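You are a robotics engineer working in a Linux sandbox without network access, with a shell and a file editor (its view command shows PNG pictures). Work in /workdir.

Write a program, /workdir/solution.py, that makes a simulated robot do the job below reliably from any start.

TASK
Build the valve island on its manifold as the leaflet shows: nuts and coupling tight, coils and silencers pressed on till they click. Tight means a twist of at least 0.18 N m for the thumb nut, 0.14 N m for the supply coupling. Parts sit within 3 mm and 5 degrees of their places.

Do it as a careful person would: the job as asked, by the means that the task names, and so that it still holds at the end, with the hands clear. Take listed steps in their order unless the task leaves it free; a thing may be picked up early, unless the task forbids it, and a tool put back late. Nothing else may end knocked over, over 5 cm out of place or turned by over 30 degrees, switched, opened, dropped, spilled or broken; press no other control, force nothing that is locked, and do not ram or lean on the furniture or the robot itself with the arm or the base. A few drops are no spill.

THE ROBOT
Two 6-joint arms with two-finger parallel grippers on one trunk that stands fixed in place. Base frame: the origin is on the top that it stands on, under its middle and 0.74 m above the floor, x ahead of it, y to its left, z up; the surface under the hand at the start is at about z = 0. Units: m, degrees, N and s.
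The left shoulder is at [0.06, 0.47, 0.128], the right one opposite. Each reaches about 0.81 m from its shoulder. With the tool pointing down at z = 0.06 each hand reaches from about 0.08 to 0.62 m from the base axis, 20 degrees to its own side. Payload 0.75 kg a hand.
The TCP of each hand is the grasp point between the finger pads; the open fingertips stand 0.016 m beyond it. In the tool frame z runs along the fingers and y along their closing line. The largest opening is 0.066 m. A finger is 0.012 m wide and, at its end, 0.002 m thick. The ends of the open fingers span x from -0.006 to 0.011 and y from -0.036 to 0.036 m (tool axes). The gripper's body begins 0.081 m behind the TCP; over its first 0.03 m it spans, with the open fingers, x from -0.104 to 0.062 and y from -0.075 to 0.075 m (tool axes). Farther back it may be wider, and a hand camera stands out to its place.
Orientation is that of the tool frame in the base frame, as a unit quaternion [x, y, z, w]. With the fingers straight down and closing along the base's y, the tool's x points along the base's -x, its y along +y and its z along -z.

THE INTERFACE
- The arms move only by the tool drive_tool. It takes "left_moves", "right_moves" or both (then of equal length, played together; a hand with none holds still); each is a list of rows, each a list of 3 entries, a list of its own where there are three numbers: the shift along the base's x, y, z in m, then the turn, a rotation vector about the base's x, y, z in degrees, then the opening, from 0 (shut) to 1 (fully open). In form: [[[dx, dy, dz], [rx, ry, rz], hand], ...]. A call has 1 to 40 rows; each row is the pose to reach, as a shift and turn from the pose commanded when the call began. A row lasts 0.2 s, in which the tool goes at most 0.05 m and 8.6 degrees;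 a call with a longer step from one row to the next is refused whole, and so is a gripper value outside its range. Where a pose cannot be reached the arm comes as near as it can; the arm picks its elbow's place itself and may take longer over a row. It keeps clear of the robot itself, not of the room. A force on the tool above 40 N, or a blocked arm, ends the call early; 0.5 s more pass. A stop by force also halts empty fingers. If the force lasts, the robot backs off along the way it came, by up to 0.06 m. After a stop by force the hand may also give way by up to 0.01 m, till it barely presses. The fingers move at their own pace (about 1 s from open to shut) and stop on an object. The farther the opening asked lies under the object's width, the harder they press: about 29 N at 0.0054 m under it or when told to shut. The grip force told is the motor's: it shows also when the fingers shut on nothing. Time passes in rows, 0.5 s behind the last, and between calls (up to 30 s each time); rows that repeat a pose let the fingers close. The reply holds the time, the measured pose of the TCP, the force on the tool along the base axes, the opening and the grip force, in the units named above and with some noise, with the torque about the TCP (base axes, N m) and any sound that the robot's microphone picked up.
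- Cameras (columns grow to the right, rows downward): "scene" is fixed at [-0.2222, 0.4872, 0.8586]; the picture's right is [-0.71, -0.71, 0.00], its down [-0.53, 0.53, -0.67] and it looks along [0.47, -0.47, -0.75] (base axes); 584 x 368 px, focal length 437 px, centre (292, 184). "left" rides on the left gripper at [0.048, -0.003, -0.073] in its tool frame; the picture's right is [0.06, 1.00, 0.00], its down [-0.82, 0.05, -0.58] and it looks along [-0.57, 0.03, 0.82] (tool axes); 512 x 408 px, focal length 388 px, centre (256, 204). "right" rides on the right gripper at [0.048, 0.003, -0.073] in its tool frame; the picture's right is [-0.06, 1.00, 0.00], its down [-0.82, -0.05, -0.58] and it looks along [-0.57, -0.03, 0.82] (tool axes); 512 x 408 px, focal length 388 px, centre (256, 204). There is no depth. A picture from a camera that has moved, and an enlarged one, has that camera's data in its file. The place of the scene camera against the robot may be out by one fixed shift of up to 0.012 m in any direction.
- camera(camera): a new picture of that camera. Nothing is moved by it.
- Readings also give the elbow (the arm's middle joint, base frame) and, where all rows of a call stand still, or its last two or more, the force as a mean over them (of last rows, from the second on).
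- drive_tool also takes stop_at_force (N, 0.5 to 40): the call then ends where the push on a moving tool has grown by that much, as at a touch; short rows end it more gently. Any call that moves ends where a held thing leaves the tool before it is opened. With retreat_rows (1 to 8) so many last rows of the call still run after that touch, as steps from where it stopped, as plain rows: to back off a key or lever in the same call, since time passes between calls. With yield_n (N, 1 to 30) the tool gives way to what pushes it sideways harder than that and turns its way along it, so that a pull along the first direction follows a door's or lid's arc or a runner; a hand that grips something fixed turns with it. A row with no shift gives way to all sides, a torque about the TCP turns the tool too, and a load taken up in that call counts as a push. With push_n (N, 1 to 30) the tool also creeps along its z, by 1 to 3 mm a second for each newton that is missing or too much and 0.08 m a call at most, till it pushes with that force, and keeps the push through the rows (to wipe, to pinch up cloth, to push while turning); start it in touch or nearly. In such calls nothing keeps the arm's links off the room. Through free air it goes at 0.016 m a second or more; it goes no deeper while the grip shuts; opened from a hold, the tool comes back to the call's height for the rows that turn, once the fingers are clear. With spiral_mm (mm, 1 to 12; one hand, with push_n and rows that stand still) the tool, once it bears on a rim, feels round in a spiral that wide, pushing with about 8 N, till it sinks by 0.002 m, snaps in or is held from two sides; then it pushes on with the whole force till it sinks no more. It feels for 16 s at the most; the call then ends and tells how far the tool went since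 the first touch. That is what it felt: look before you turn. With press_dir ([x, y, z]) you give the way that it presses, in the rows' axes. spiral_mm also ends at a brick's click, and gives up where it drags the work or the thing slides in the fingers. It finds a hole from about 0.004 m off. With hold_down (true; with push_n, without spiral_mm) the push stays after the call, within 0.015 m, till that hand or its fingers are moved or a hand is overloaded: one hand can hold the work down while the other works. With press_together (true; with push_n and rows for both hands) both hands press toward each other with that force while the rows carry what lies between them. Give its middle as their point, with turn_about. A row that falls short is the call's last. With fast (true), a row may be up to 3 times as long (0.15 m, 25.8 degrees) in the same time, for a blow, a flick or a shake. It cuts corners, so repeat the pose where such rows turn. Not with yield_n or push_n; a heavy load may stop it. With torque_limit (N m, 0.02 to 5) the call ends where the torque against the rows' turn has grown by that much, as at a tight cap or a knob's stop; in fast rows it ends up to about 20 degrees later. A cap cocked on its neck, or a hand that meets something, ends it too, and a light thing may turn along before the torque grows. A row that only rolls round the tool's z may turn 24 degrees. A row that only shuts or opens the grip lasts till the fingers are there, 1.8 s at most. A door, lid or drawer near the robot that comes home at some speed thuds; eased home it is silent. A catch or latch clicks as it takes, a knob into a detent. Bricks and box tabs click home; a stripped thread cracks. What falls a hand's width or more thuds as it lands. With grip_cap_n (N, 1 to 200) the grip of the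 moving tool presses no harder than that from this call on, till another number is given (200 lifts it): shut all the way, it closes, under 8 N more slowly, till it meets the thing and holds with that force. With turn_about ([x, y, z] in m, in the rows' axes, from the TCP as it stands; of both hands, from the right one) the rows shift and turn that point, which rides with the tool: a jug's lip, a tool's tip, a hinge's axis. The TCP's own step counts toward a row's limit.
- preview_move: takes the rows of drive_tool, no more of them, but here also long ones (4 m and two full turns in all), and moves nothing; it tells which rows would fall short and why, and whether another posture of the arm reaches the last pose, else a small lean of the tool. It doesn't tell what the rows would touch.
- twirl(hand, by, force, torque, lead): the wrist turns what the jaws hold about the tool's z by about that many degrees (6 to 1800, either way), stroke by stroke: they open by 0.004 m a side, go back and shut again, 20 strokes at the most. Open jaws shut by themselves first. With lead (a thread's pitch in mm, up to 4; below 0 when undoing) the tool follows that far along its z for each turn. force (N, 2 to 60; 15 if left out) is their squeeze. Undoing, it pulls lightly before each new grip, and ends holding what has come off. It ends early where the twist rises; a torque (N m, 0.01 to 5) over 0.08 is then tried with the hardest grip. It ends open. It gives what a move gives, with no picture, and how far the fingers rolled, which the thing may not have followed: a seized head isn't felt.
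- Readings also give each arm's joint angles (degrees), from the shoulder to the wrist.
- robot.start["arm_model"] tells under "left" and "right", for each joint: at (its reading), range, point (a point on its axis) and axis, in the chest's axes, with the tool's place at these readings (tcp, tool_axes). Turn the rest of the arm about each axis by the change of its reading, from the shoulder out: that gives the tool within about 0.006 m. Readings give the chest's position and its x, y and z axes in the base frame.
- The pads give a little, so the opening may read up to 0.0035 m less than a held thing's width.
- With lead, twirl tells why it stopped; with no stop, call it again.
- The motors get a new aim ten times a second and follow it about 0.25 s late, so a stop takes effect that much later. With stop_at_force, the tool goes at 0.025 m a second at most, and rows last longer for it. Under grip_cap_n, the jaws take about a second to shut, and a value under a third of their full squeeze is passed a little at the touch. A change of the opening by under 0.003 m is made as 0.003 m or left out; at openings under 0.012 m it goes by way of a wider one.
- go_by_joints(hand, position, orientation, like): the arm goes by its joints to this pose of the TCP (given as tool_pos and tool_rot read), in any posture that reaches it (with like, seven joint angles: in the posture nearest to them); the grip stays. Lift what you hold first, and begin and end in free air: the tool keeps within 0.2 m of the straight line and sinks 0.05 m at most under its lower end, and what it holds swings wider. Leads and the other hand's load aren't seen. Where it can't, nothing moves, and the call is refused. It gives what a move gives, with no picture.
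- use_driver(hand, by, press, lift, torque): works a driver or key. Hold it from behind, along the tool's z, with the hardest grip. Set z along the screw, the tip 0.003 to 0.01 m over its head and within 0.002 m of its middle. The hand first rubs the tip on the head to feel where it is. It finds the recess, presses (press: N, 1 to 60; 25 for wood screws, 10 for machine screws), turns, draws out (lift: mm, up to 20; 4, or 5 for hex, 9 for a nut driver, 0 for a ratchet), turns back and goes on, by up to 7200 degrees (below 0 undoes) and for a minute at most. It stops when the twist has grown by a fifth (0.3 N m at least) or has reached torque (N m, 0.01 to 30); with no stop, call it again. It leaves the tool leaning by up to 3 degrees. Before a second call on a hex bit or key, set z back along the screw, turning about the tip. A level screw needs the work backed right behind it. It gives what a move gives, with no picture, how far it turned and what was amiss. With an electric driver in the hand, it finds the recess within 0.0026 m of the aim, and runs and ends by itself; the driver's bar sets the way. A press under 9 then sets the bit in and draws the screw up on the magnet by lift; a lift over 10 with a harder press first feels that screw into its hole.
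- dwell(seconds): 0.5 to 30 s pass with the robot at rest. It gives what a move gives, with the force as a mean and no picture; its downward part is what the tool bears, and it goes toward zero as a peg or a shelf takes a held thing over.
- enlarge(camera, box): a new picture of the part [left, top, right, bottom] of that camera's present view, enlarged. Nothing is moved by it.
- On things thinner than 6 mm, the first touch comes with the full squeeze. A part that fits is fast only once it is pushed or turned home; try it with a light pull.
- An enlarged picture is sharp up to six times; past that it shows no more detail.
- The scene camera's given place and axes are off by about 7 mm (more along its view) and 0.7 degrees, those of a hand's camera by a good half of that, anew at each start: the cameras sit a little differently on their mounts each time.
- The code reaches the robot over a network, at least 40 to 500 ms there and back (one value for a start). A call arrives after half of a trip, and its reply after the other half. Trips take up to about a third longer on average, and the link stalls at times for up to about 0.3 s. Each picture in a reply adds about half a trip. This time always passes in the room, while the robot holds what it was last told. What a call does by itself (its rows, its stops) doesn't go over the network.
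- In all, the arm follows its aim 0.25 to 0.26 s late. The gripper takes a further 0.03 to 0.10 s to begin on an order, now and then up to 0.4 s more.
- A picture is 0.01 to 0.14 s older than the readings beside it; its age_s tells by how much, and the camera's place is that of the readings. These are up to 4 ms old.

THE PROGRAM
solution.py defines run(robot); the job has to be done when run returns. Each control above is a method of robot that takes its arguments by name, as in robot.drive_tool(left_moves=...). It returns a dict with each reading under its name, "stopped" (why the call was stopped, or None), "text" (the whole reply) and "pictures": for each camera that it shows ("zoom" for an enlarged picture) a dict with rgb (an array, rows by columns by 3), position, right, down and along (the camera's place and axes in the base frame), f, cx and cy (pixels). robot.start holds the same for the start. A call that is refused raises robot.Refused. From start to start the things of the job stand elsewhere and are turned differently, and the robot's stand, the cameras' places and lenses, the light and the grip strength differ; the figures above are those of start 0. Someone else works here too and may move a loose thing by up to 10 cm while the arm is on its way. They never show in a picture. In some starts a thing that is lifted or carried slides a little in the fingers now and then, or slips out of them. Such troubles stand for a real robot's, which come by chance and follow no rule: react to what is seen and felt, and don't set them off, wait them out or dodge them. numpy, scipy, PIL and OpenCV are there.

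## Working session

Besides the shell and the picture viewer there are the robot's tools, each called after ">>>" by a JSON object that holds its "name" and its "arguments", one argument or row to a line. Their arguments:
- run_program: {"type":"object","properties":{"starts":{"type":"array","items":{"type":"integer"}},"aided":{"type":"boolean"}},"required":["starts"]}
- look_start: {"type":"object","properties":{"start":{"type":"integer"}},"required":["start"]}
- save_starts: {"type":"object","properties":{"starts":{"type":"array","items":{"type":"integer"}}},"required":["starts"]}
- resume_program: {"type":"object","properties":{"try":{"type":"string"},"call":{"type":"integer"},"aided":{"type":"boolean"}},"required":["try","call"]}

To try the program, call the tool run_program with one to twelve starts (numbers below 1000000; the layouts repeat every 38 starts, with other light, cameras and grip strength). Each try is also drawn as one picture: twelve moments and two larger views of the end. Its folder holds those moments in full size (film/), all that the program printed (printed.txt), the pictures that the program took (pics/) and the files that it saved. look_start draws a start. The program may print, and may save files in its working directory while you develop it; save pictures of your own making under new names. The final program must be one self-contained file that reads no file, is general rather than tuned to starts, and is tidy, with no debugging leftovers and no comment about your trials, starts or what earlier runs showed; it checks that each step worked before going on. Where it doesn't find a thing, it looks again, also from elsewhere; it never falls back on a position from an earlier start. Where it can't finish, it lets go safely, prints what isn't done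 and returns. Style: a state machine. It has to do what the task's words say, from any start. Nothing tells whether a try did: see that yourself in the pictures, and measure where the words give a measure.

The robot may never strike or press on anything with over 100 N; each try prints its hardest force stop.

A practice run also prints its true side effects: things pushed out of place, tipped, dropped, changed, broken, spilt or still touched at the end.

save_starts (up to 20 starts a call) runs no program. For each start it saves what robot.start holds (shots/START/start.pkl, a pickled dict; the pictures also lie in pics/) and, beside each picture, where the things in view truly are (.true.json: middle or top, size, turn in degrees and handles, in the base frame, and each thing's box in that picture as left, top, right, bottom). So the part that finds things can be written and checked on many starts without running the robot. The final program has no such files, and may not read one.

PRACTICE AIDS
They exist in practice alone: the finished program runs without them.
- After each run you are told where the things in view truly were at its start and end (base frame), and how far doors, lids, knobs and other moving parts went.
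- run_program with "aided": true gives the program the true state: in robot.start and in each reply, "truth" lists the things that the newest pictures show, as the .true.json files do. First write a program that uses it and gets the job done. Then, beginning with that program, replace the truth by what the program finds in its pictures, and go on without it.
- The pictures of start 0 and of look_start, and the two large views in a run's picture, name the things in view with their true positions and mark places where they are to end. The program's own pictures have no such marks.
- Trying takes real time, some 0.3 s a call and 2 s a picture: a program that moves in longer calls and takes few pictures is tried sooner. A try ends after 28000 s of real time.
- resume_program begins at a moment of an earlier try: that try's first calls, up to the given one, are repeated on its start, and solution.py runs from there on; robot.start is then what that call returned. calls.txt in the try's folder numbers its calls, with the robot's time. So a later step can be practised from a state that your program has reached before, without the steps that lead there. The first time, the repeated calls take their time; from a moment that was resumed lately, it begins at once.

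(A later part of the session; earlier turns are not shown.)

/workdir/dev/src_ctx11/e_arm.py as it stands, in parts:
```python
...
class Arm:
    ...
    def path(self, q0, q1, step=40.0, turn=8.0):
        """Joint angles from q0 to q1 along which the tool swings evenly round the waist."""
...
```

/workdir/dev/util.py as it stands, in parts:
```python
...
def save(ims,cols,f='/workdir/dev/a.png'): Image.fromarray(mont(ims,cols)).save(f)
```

View /workdir/runs/043_start611/film.png

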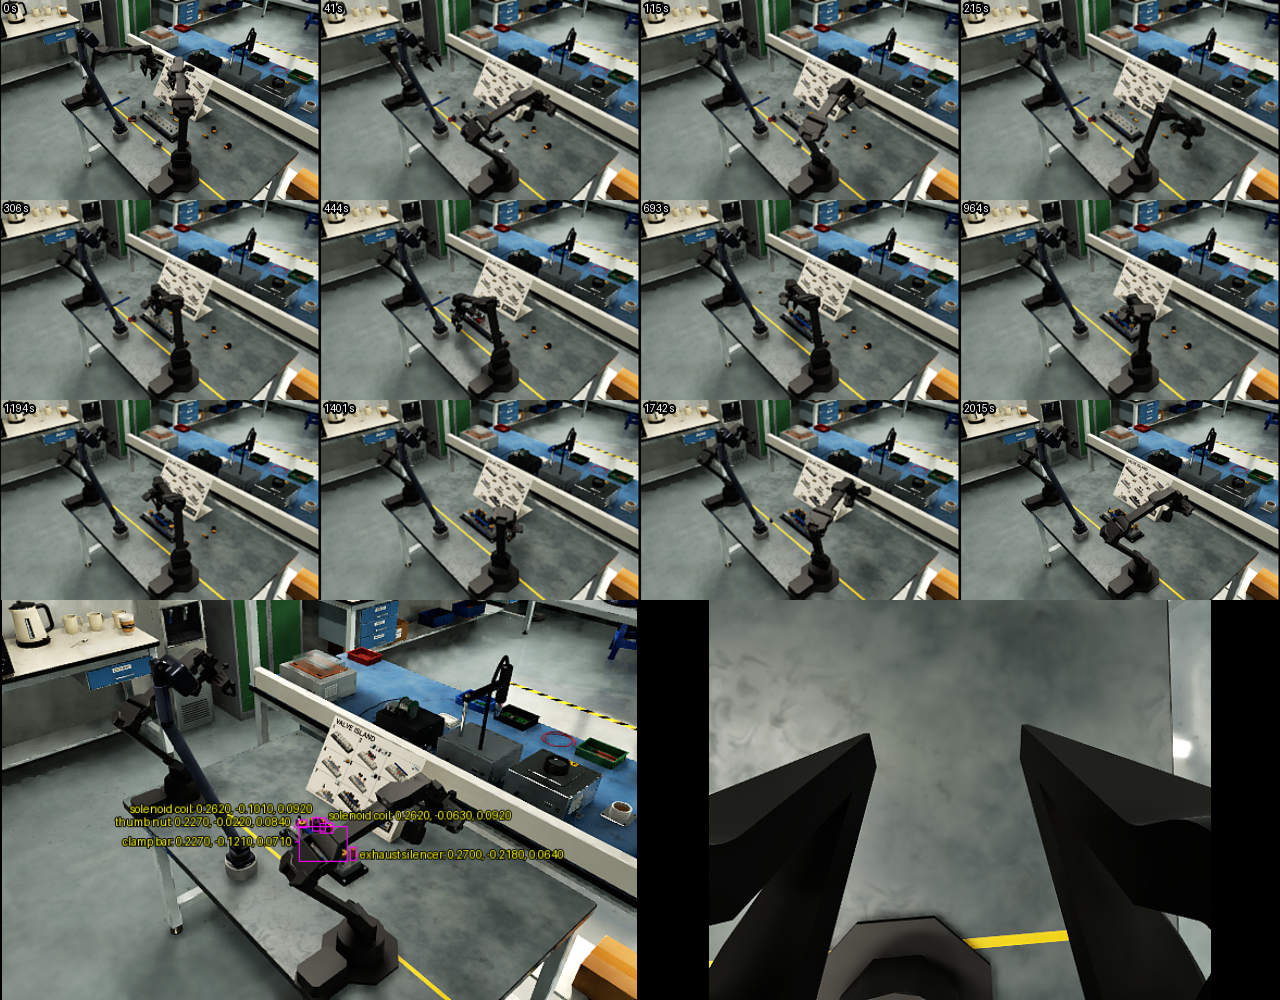

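```bash
cd /workdir && for s in 101 203 305 611 713; do echo "$s: $(ls runs/043_start$s/pics/*.png | wc -l) $(ls runs/043_start$s/pics/*.png | xargs -n1 basename | sort -n | tail -16 | tr '\n' ' ' | sed 's/.png//g')"; done; cat runs/043_start611/pics/903_left.json | tr -d ' \n' | cut -c1-500
```

```text
101: 214 906_right 908_right 909_zoom 913_right 920_right 930_left 931_zoom 934_left 940_left 952_right 953_zoom 957_right 963_right 965_right 966_zoom 1101_right 
203: 202 815_right 820_right 822_right 823_zoom 832_right 834_right 835_zoom 838_right 842_right 852_left 853_zoom 856_left 861_left 863_left 864_zoom 990_left 
305: 180 752_right 758_right 760_right 761_zoom 777_right 780_right 781_zoom 785_right 790_right 799_left 800_zoom 804_left 808_left 810_left 811_zoom 930_left 
611: 182 728_zoom 732_right 733_zoom 736_right 740_right 751_left 752_zoom 755_left 759_left 767_left 768_zoom 771_left 775_left 777_left 778_zoom 903_left 
713: 184 773_right 776_right 777_zoom 782_right 788_right 796_right 797_zoom 801_right 806_right 816_left 817_zoom 822_left 827_left 829_left 830_zoom 951_left 
{"position":[0.2848,0.1602,0.1956],"right":[-0.3192,0.6789,-0.6611],"down":[0.9257,0.0742,-0.3709],"along":[-0.2028,-0.7305,-0.6522],"f":388.2,"cx":256.0,"cy":204.0,"age_s":0.034}
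```

```bash
cd /workdir && python3 - <<'E'
from PIL import Image, ImageDraw
import glob,os
S=[101,203,305,611,713]
W,H=320,255
M=Image.new('RGB',(W*4,H*5))
for r,s in enumerate(S):
    fs=sorted((f for f in glob.glob(f'runs/043_start{s}/pics/*.png') if 'zoom' not in f and 'scene' not in f),key=lambda f:int(os.path.basename(f).split('_')[0]))
    print(s,[os.path.basename(f)[:-4] for f in fs[-14:]])
    pick=[fs[-1]]
M=Image.new('RGB',(512*3,408*2))
for r,s in enumerate(S):
    fs=sorted((f for f in glob.glob(f'runs/043_start{s}/pics/*.png') if 'zoom' not in f and 'scene' not in f),key=lambda f:int(os.path.basename(f).split('_')[0]))
    im=Image.open(fs[-1]).convert('RGB'); ImageDraw.Draw(im).text((4,4),f'{s} {os.path.basename(fs[-1])}',fill=(255,255,0)); M.paste(im,(512*(r%3),408*(r//3)))
M.save('dev/a.png')
E
```

```text
101 ['891_right', '893_right', '906_right', '908_right', '913_right', '920_right', '930_left', '934_left', '940_left', '952_right', '957_right', '963_right', '965_right', '1101_right']
203 ['802_right', '810_right', '815_right', '820_right', '822_right', '832_right', '834_right', '838_right', '842_right', '852_left', '856_left', '861_left', '863_left', '990_left']
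305 ['740_right', '748_right', '752_right', '758_right', '760_right', '777_right', '780_right', '785_right', '790_right', '799_left', '804_left', '808_left', '810_left', '930_left']
611 ['711_right', '725_right', '727_right', '732_right', '736_right', '740_right', '751_left', '755_left', '759_left', '767_left', '771_left', '775_left', '777_left', '903_left']
713 ['760_right', '762_right', '773_right', '776_right', '782_right', '788_right', '796_right', '801_right', '806_right', '816_left', '822_left', '827_left', '829_left', '951_left']
```

View /workdir/dev/a.png

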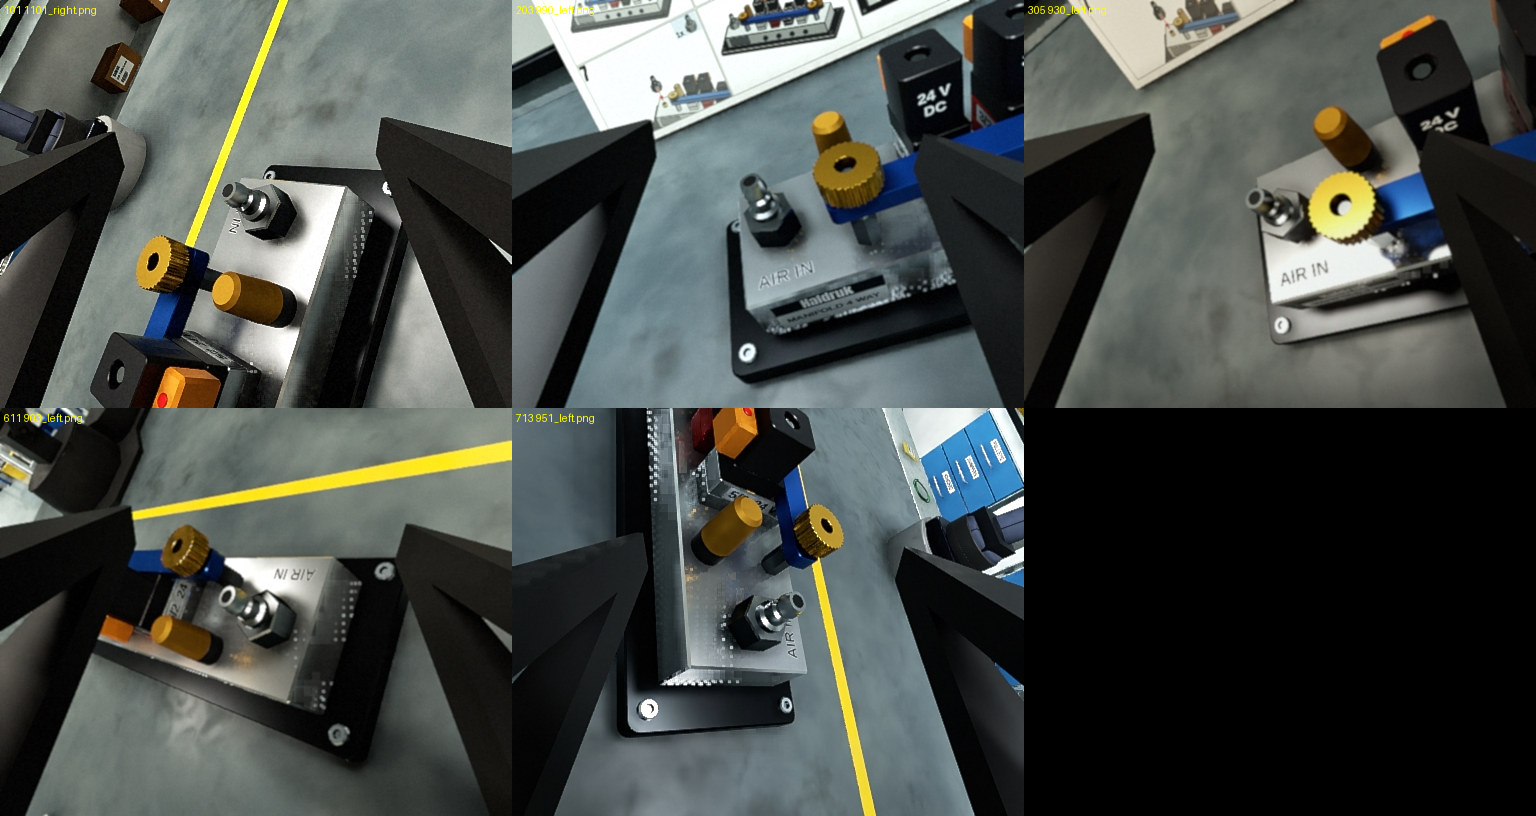

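```bash
cd /workdir && python3 - <<'E'
from PIL import Image, ImageDraw
P=[(203,'842_right'),(305,'790_right'),(713,'806_right'),(611,'740_right'),(611,'727_right'),(611,'751_left')]
M=Image.new('RGB',(512*3,408*2))
for r,(s,n) in enumerate(P):
    im=Image.open(f'runs/043_start{s}/pics/{n}.png').convert('RGB'); ImageDraw.Draw(im).text((4,4),f'{s} {n}',fill=(255,255,0)); M.paste(im,(512*(r%3),408*(r//3)))
M.save('dev/a.png')
E
```

```text
(no output)
```

View /workdir/dev/a.png

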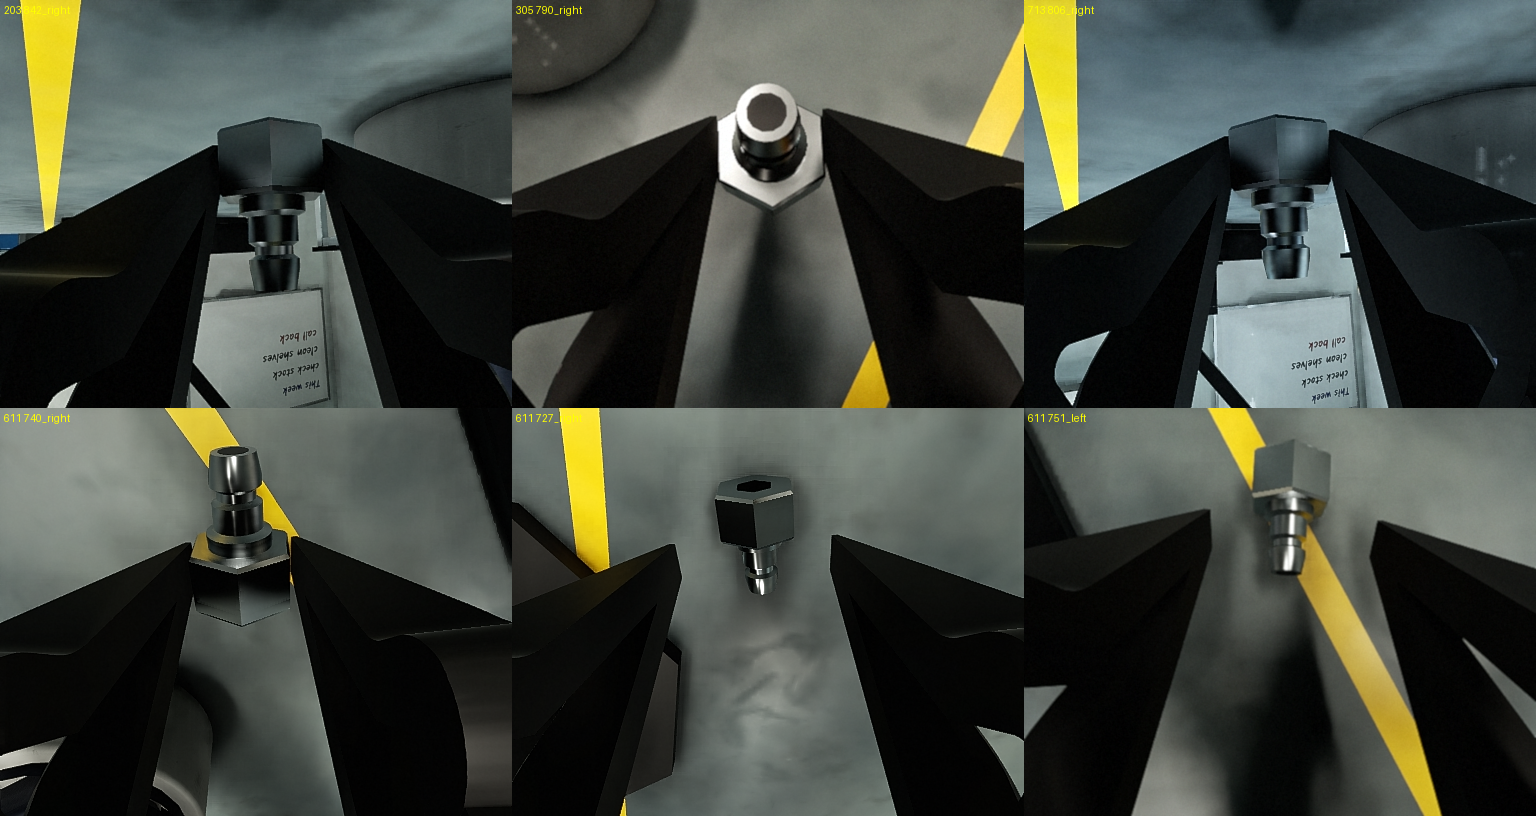

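```bash
cd /workdir && python3 - <<'E'
from PIL import Image, ImageDraw
import glob,os,json,numpy as np
T=[(203,(0.32,-0.118,0.064)),(203,(0.277,-0.118,0.083)),(305,(0.32,-0.168,0.064)),(713,(0.32,-0.118,0.064)),(611,(0.227,-0.218,0.083)),(611,(0.262,-0.177,0.085))]
M=Image.new('RGB',(512*3,408*2)); used=set()
for r,(s,p) in enumerate(T):
    fs=sorted((f for f in glob.glob(f'runs/043_start{s}/pics/*.json') if 'zoom' not in f and 'scene' not in f),key=lambda f:-int(os.path.basename(f).split('_')[0]))
    for f in fs:
        c=json.load(open(f)); d=np.array(p)-c['position']; z=d@c['along']
        u=c['f']*(d@c['right'])/z+c['cx']; v=c['f']*(d@c['down'])/z+c['cy']
        if 0.14<z<0.3 and 150<u<360 and 40<v<300 and f not in used: break
    used.add(f)
    im=Image.open(f[:-4]+'png').convert('RGB'); D=ImageDraw.Draw(im); D.text((4,4),f'{s} {os.path.basename(f)}',fill=(255,255,0)); D.ellipse((u-3,v-3,u+3,v+3),outline=(255,0,255)); M.paste(im,(512*(r%3),408*(r//3)))
M.save('dev/a.png')
E
```

```text
(no output)
```

View /workdir/dev/a.png

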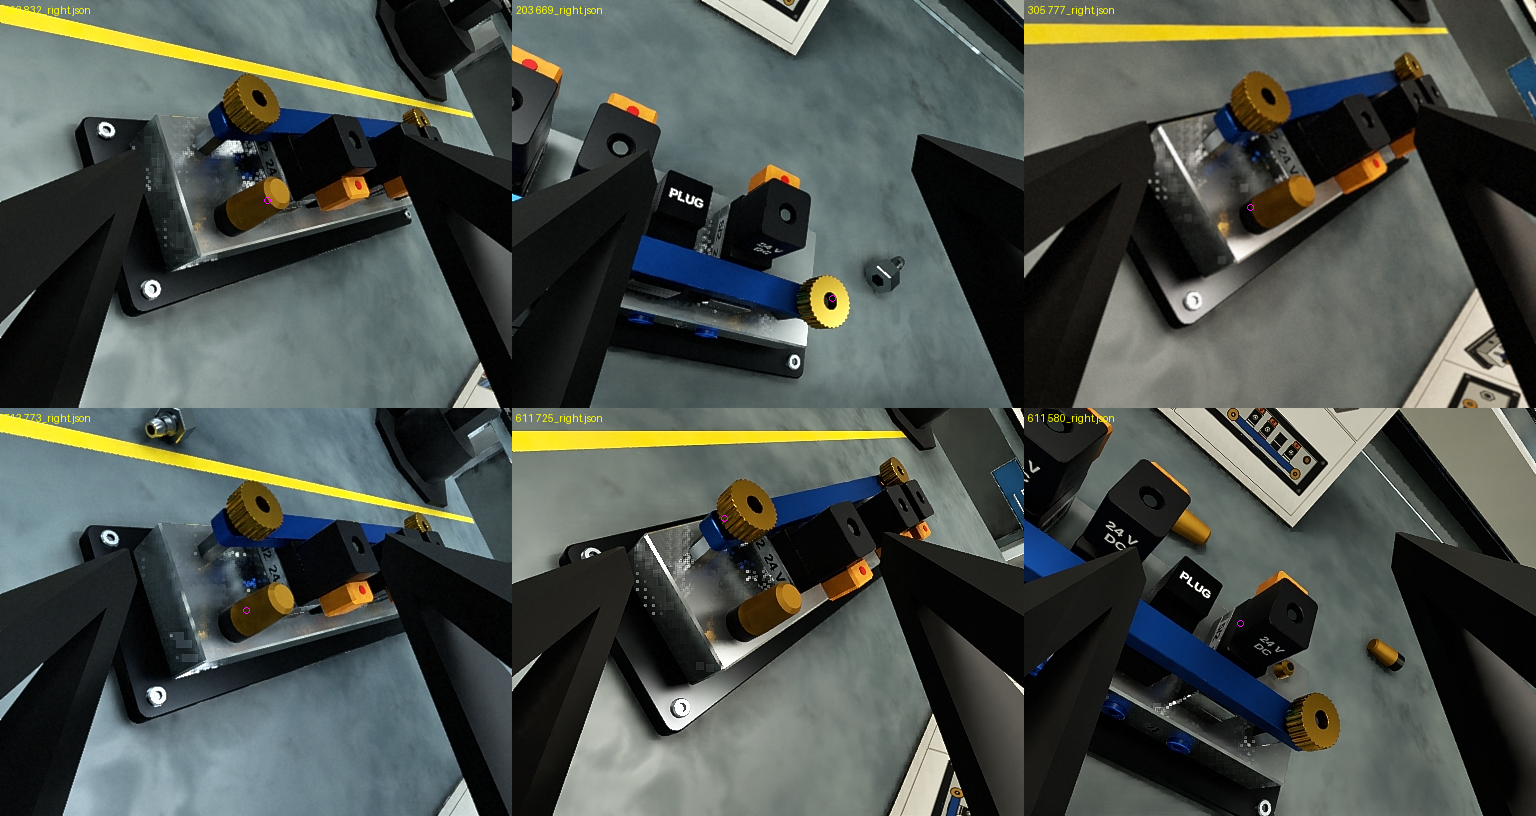

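```bash
cd /workdir && grep -vE "^[0-9]+ [0-9.]+ s (drive_tool|camera|enlarge|preview_move|dwell)$" runs/043_start815/calls.txt | head -5; cat runs/043_start815/printed.txt; for s in 101 815 1019; do cmp solution.py runs/043_start$s/solution.py && echo same; done; cat runs/043_start*/printed.txt | grep -c slipped; grep -l slipped runs/043_start*/printed.txt | wc -l; grep -nE "^(import|from) " solution.py
```

```text
The valve island is built.
same
same
same
8
4
8:from functools import lru_cache
10:import cv2
11:import numpy as np
12:from scipy.ndimage import maximum_filter, median_filter
13:from scipy.optimize import least_squares
14:from scipy.spatial.transform import Rotation
```

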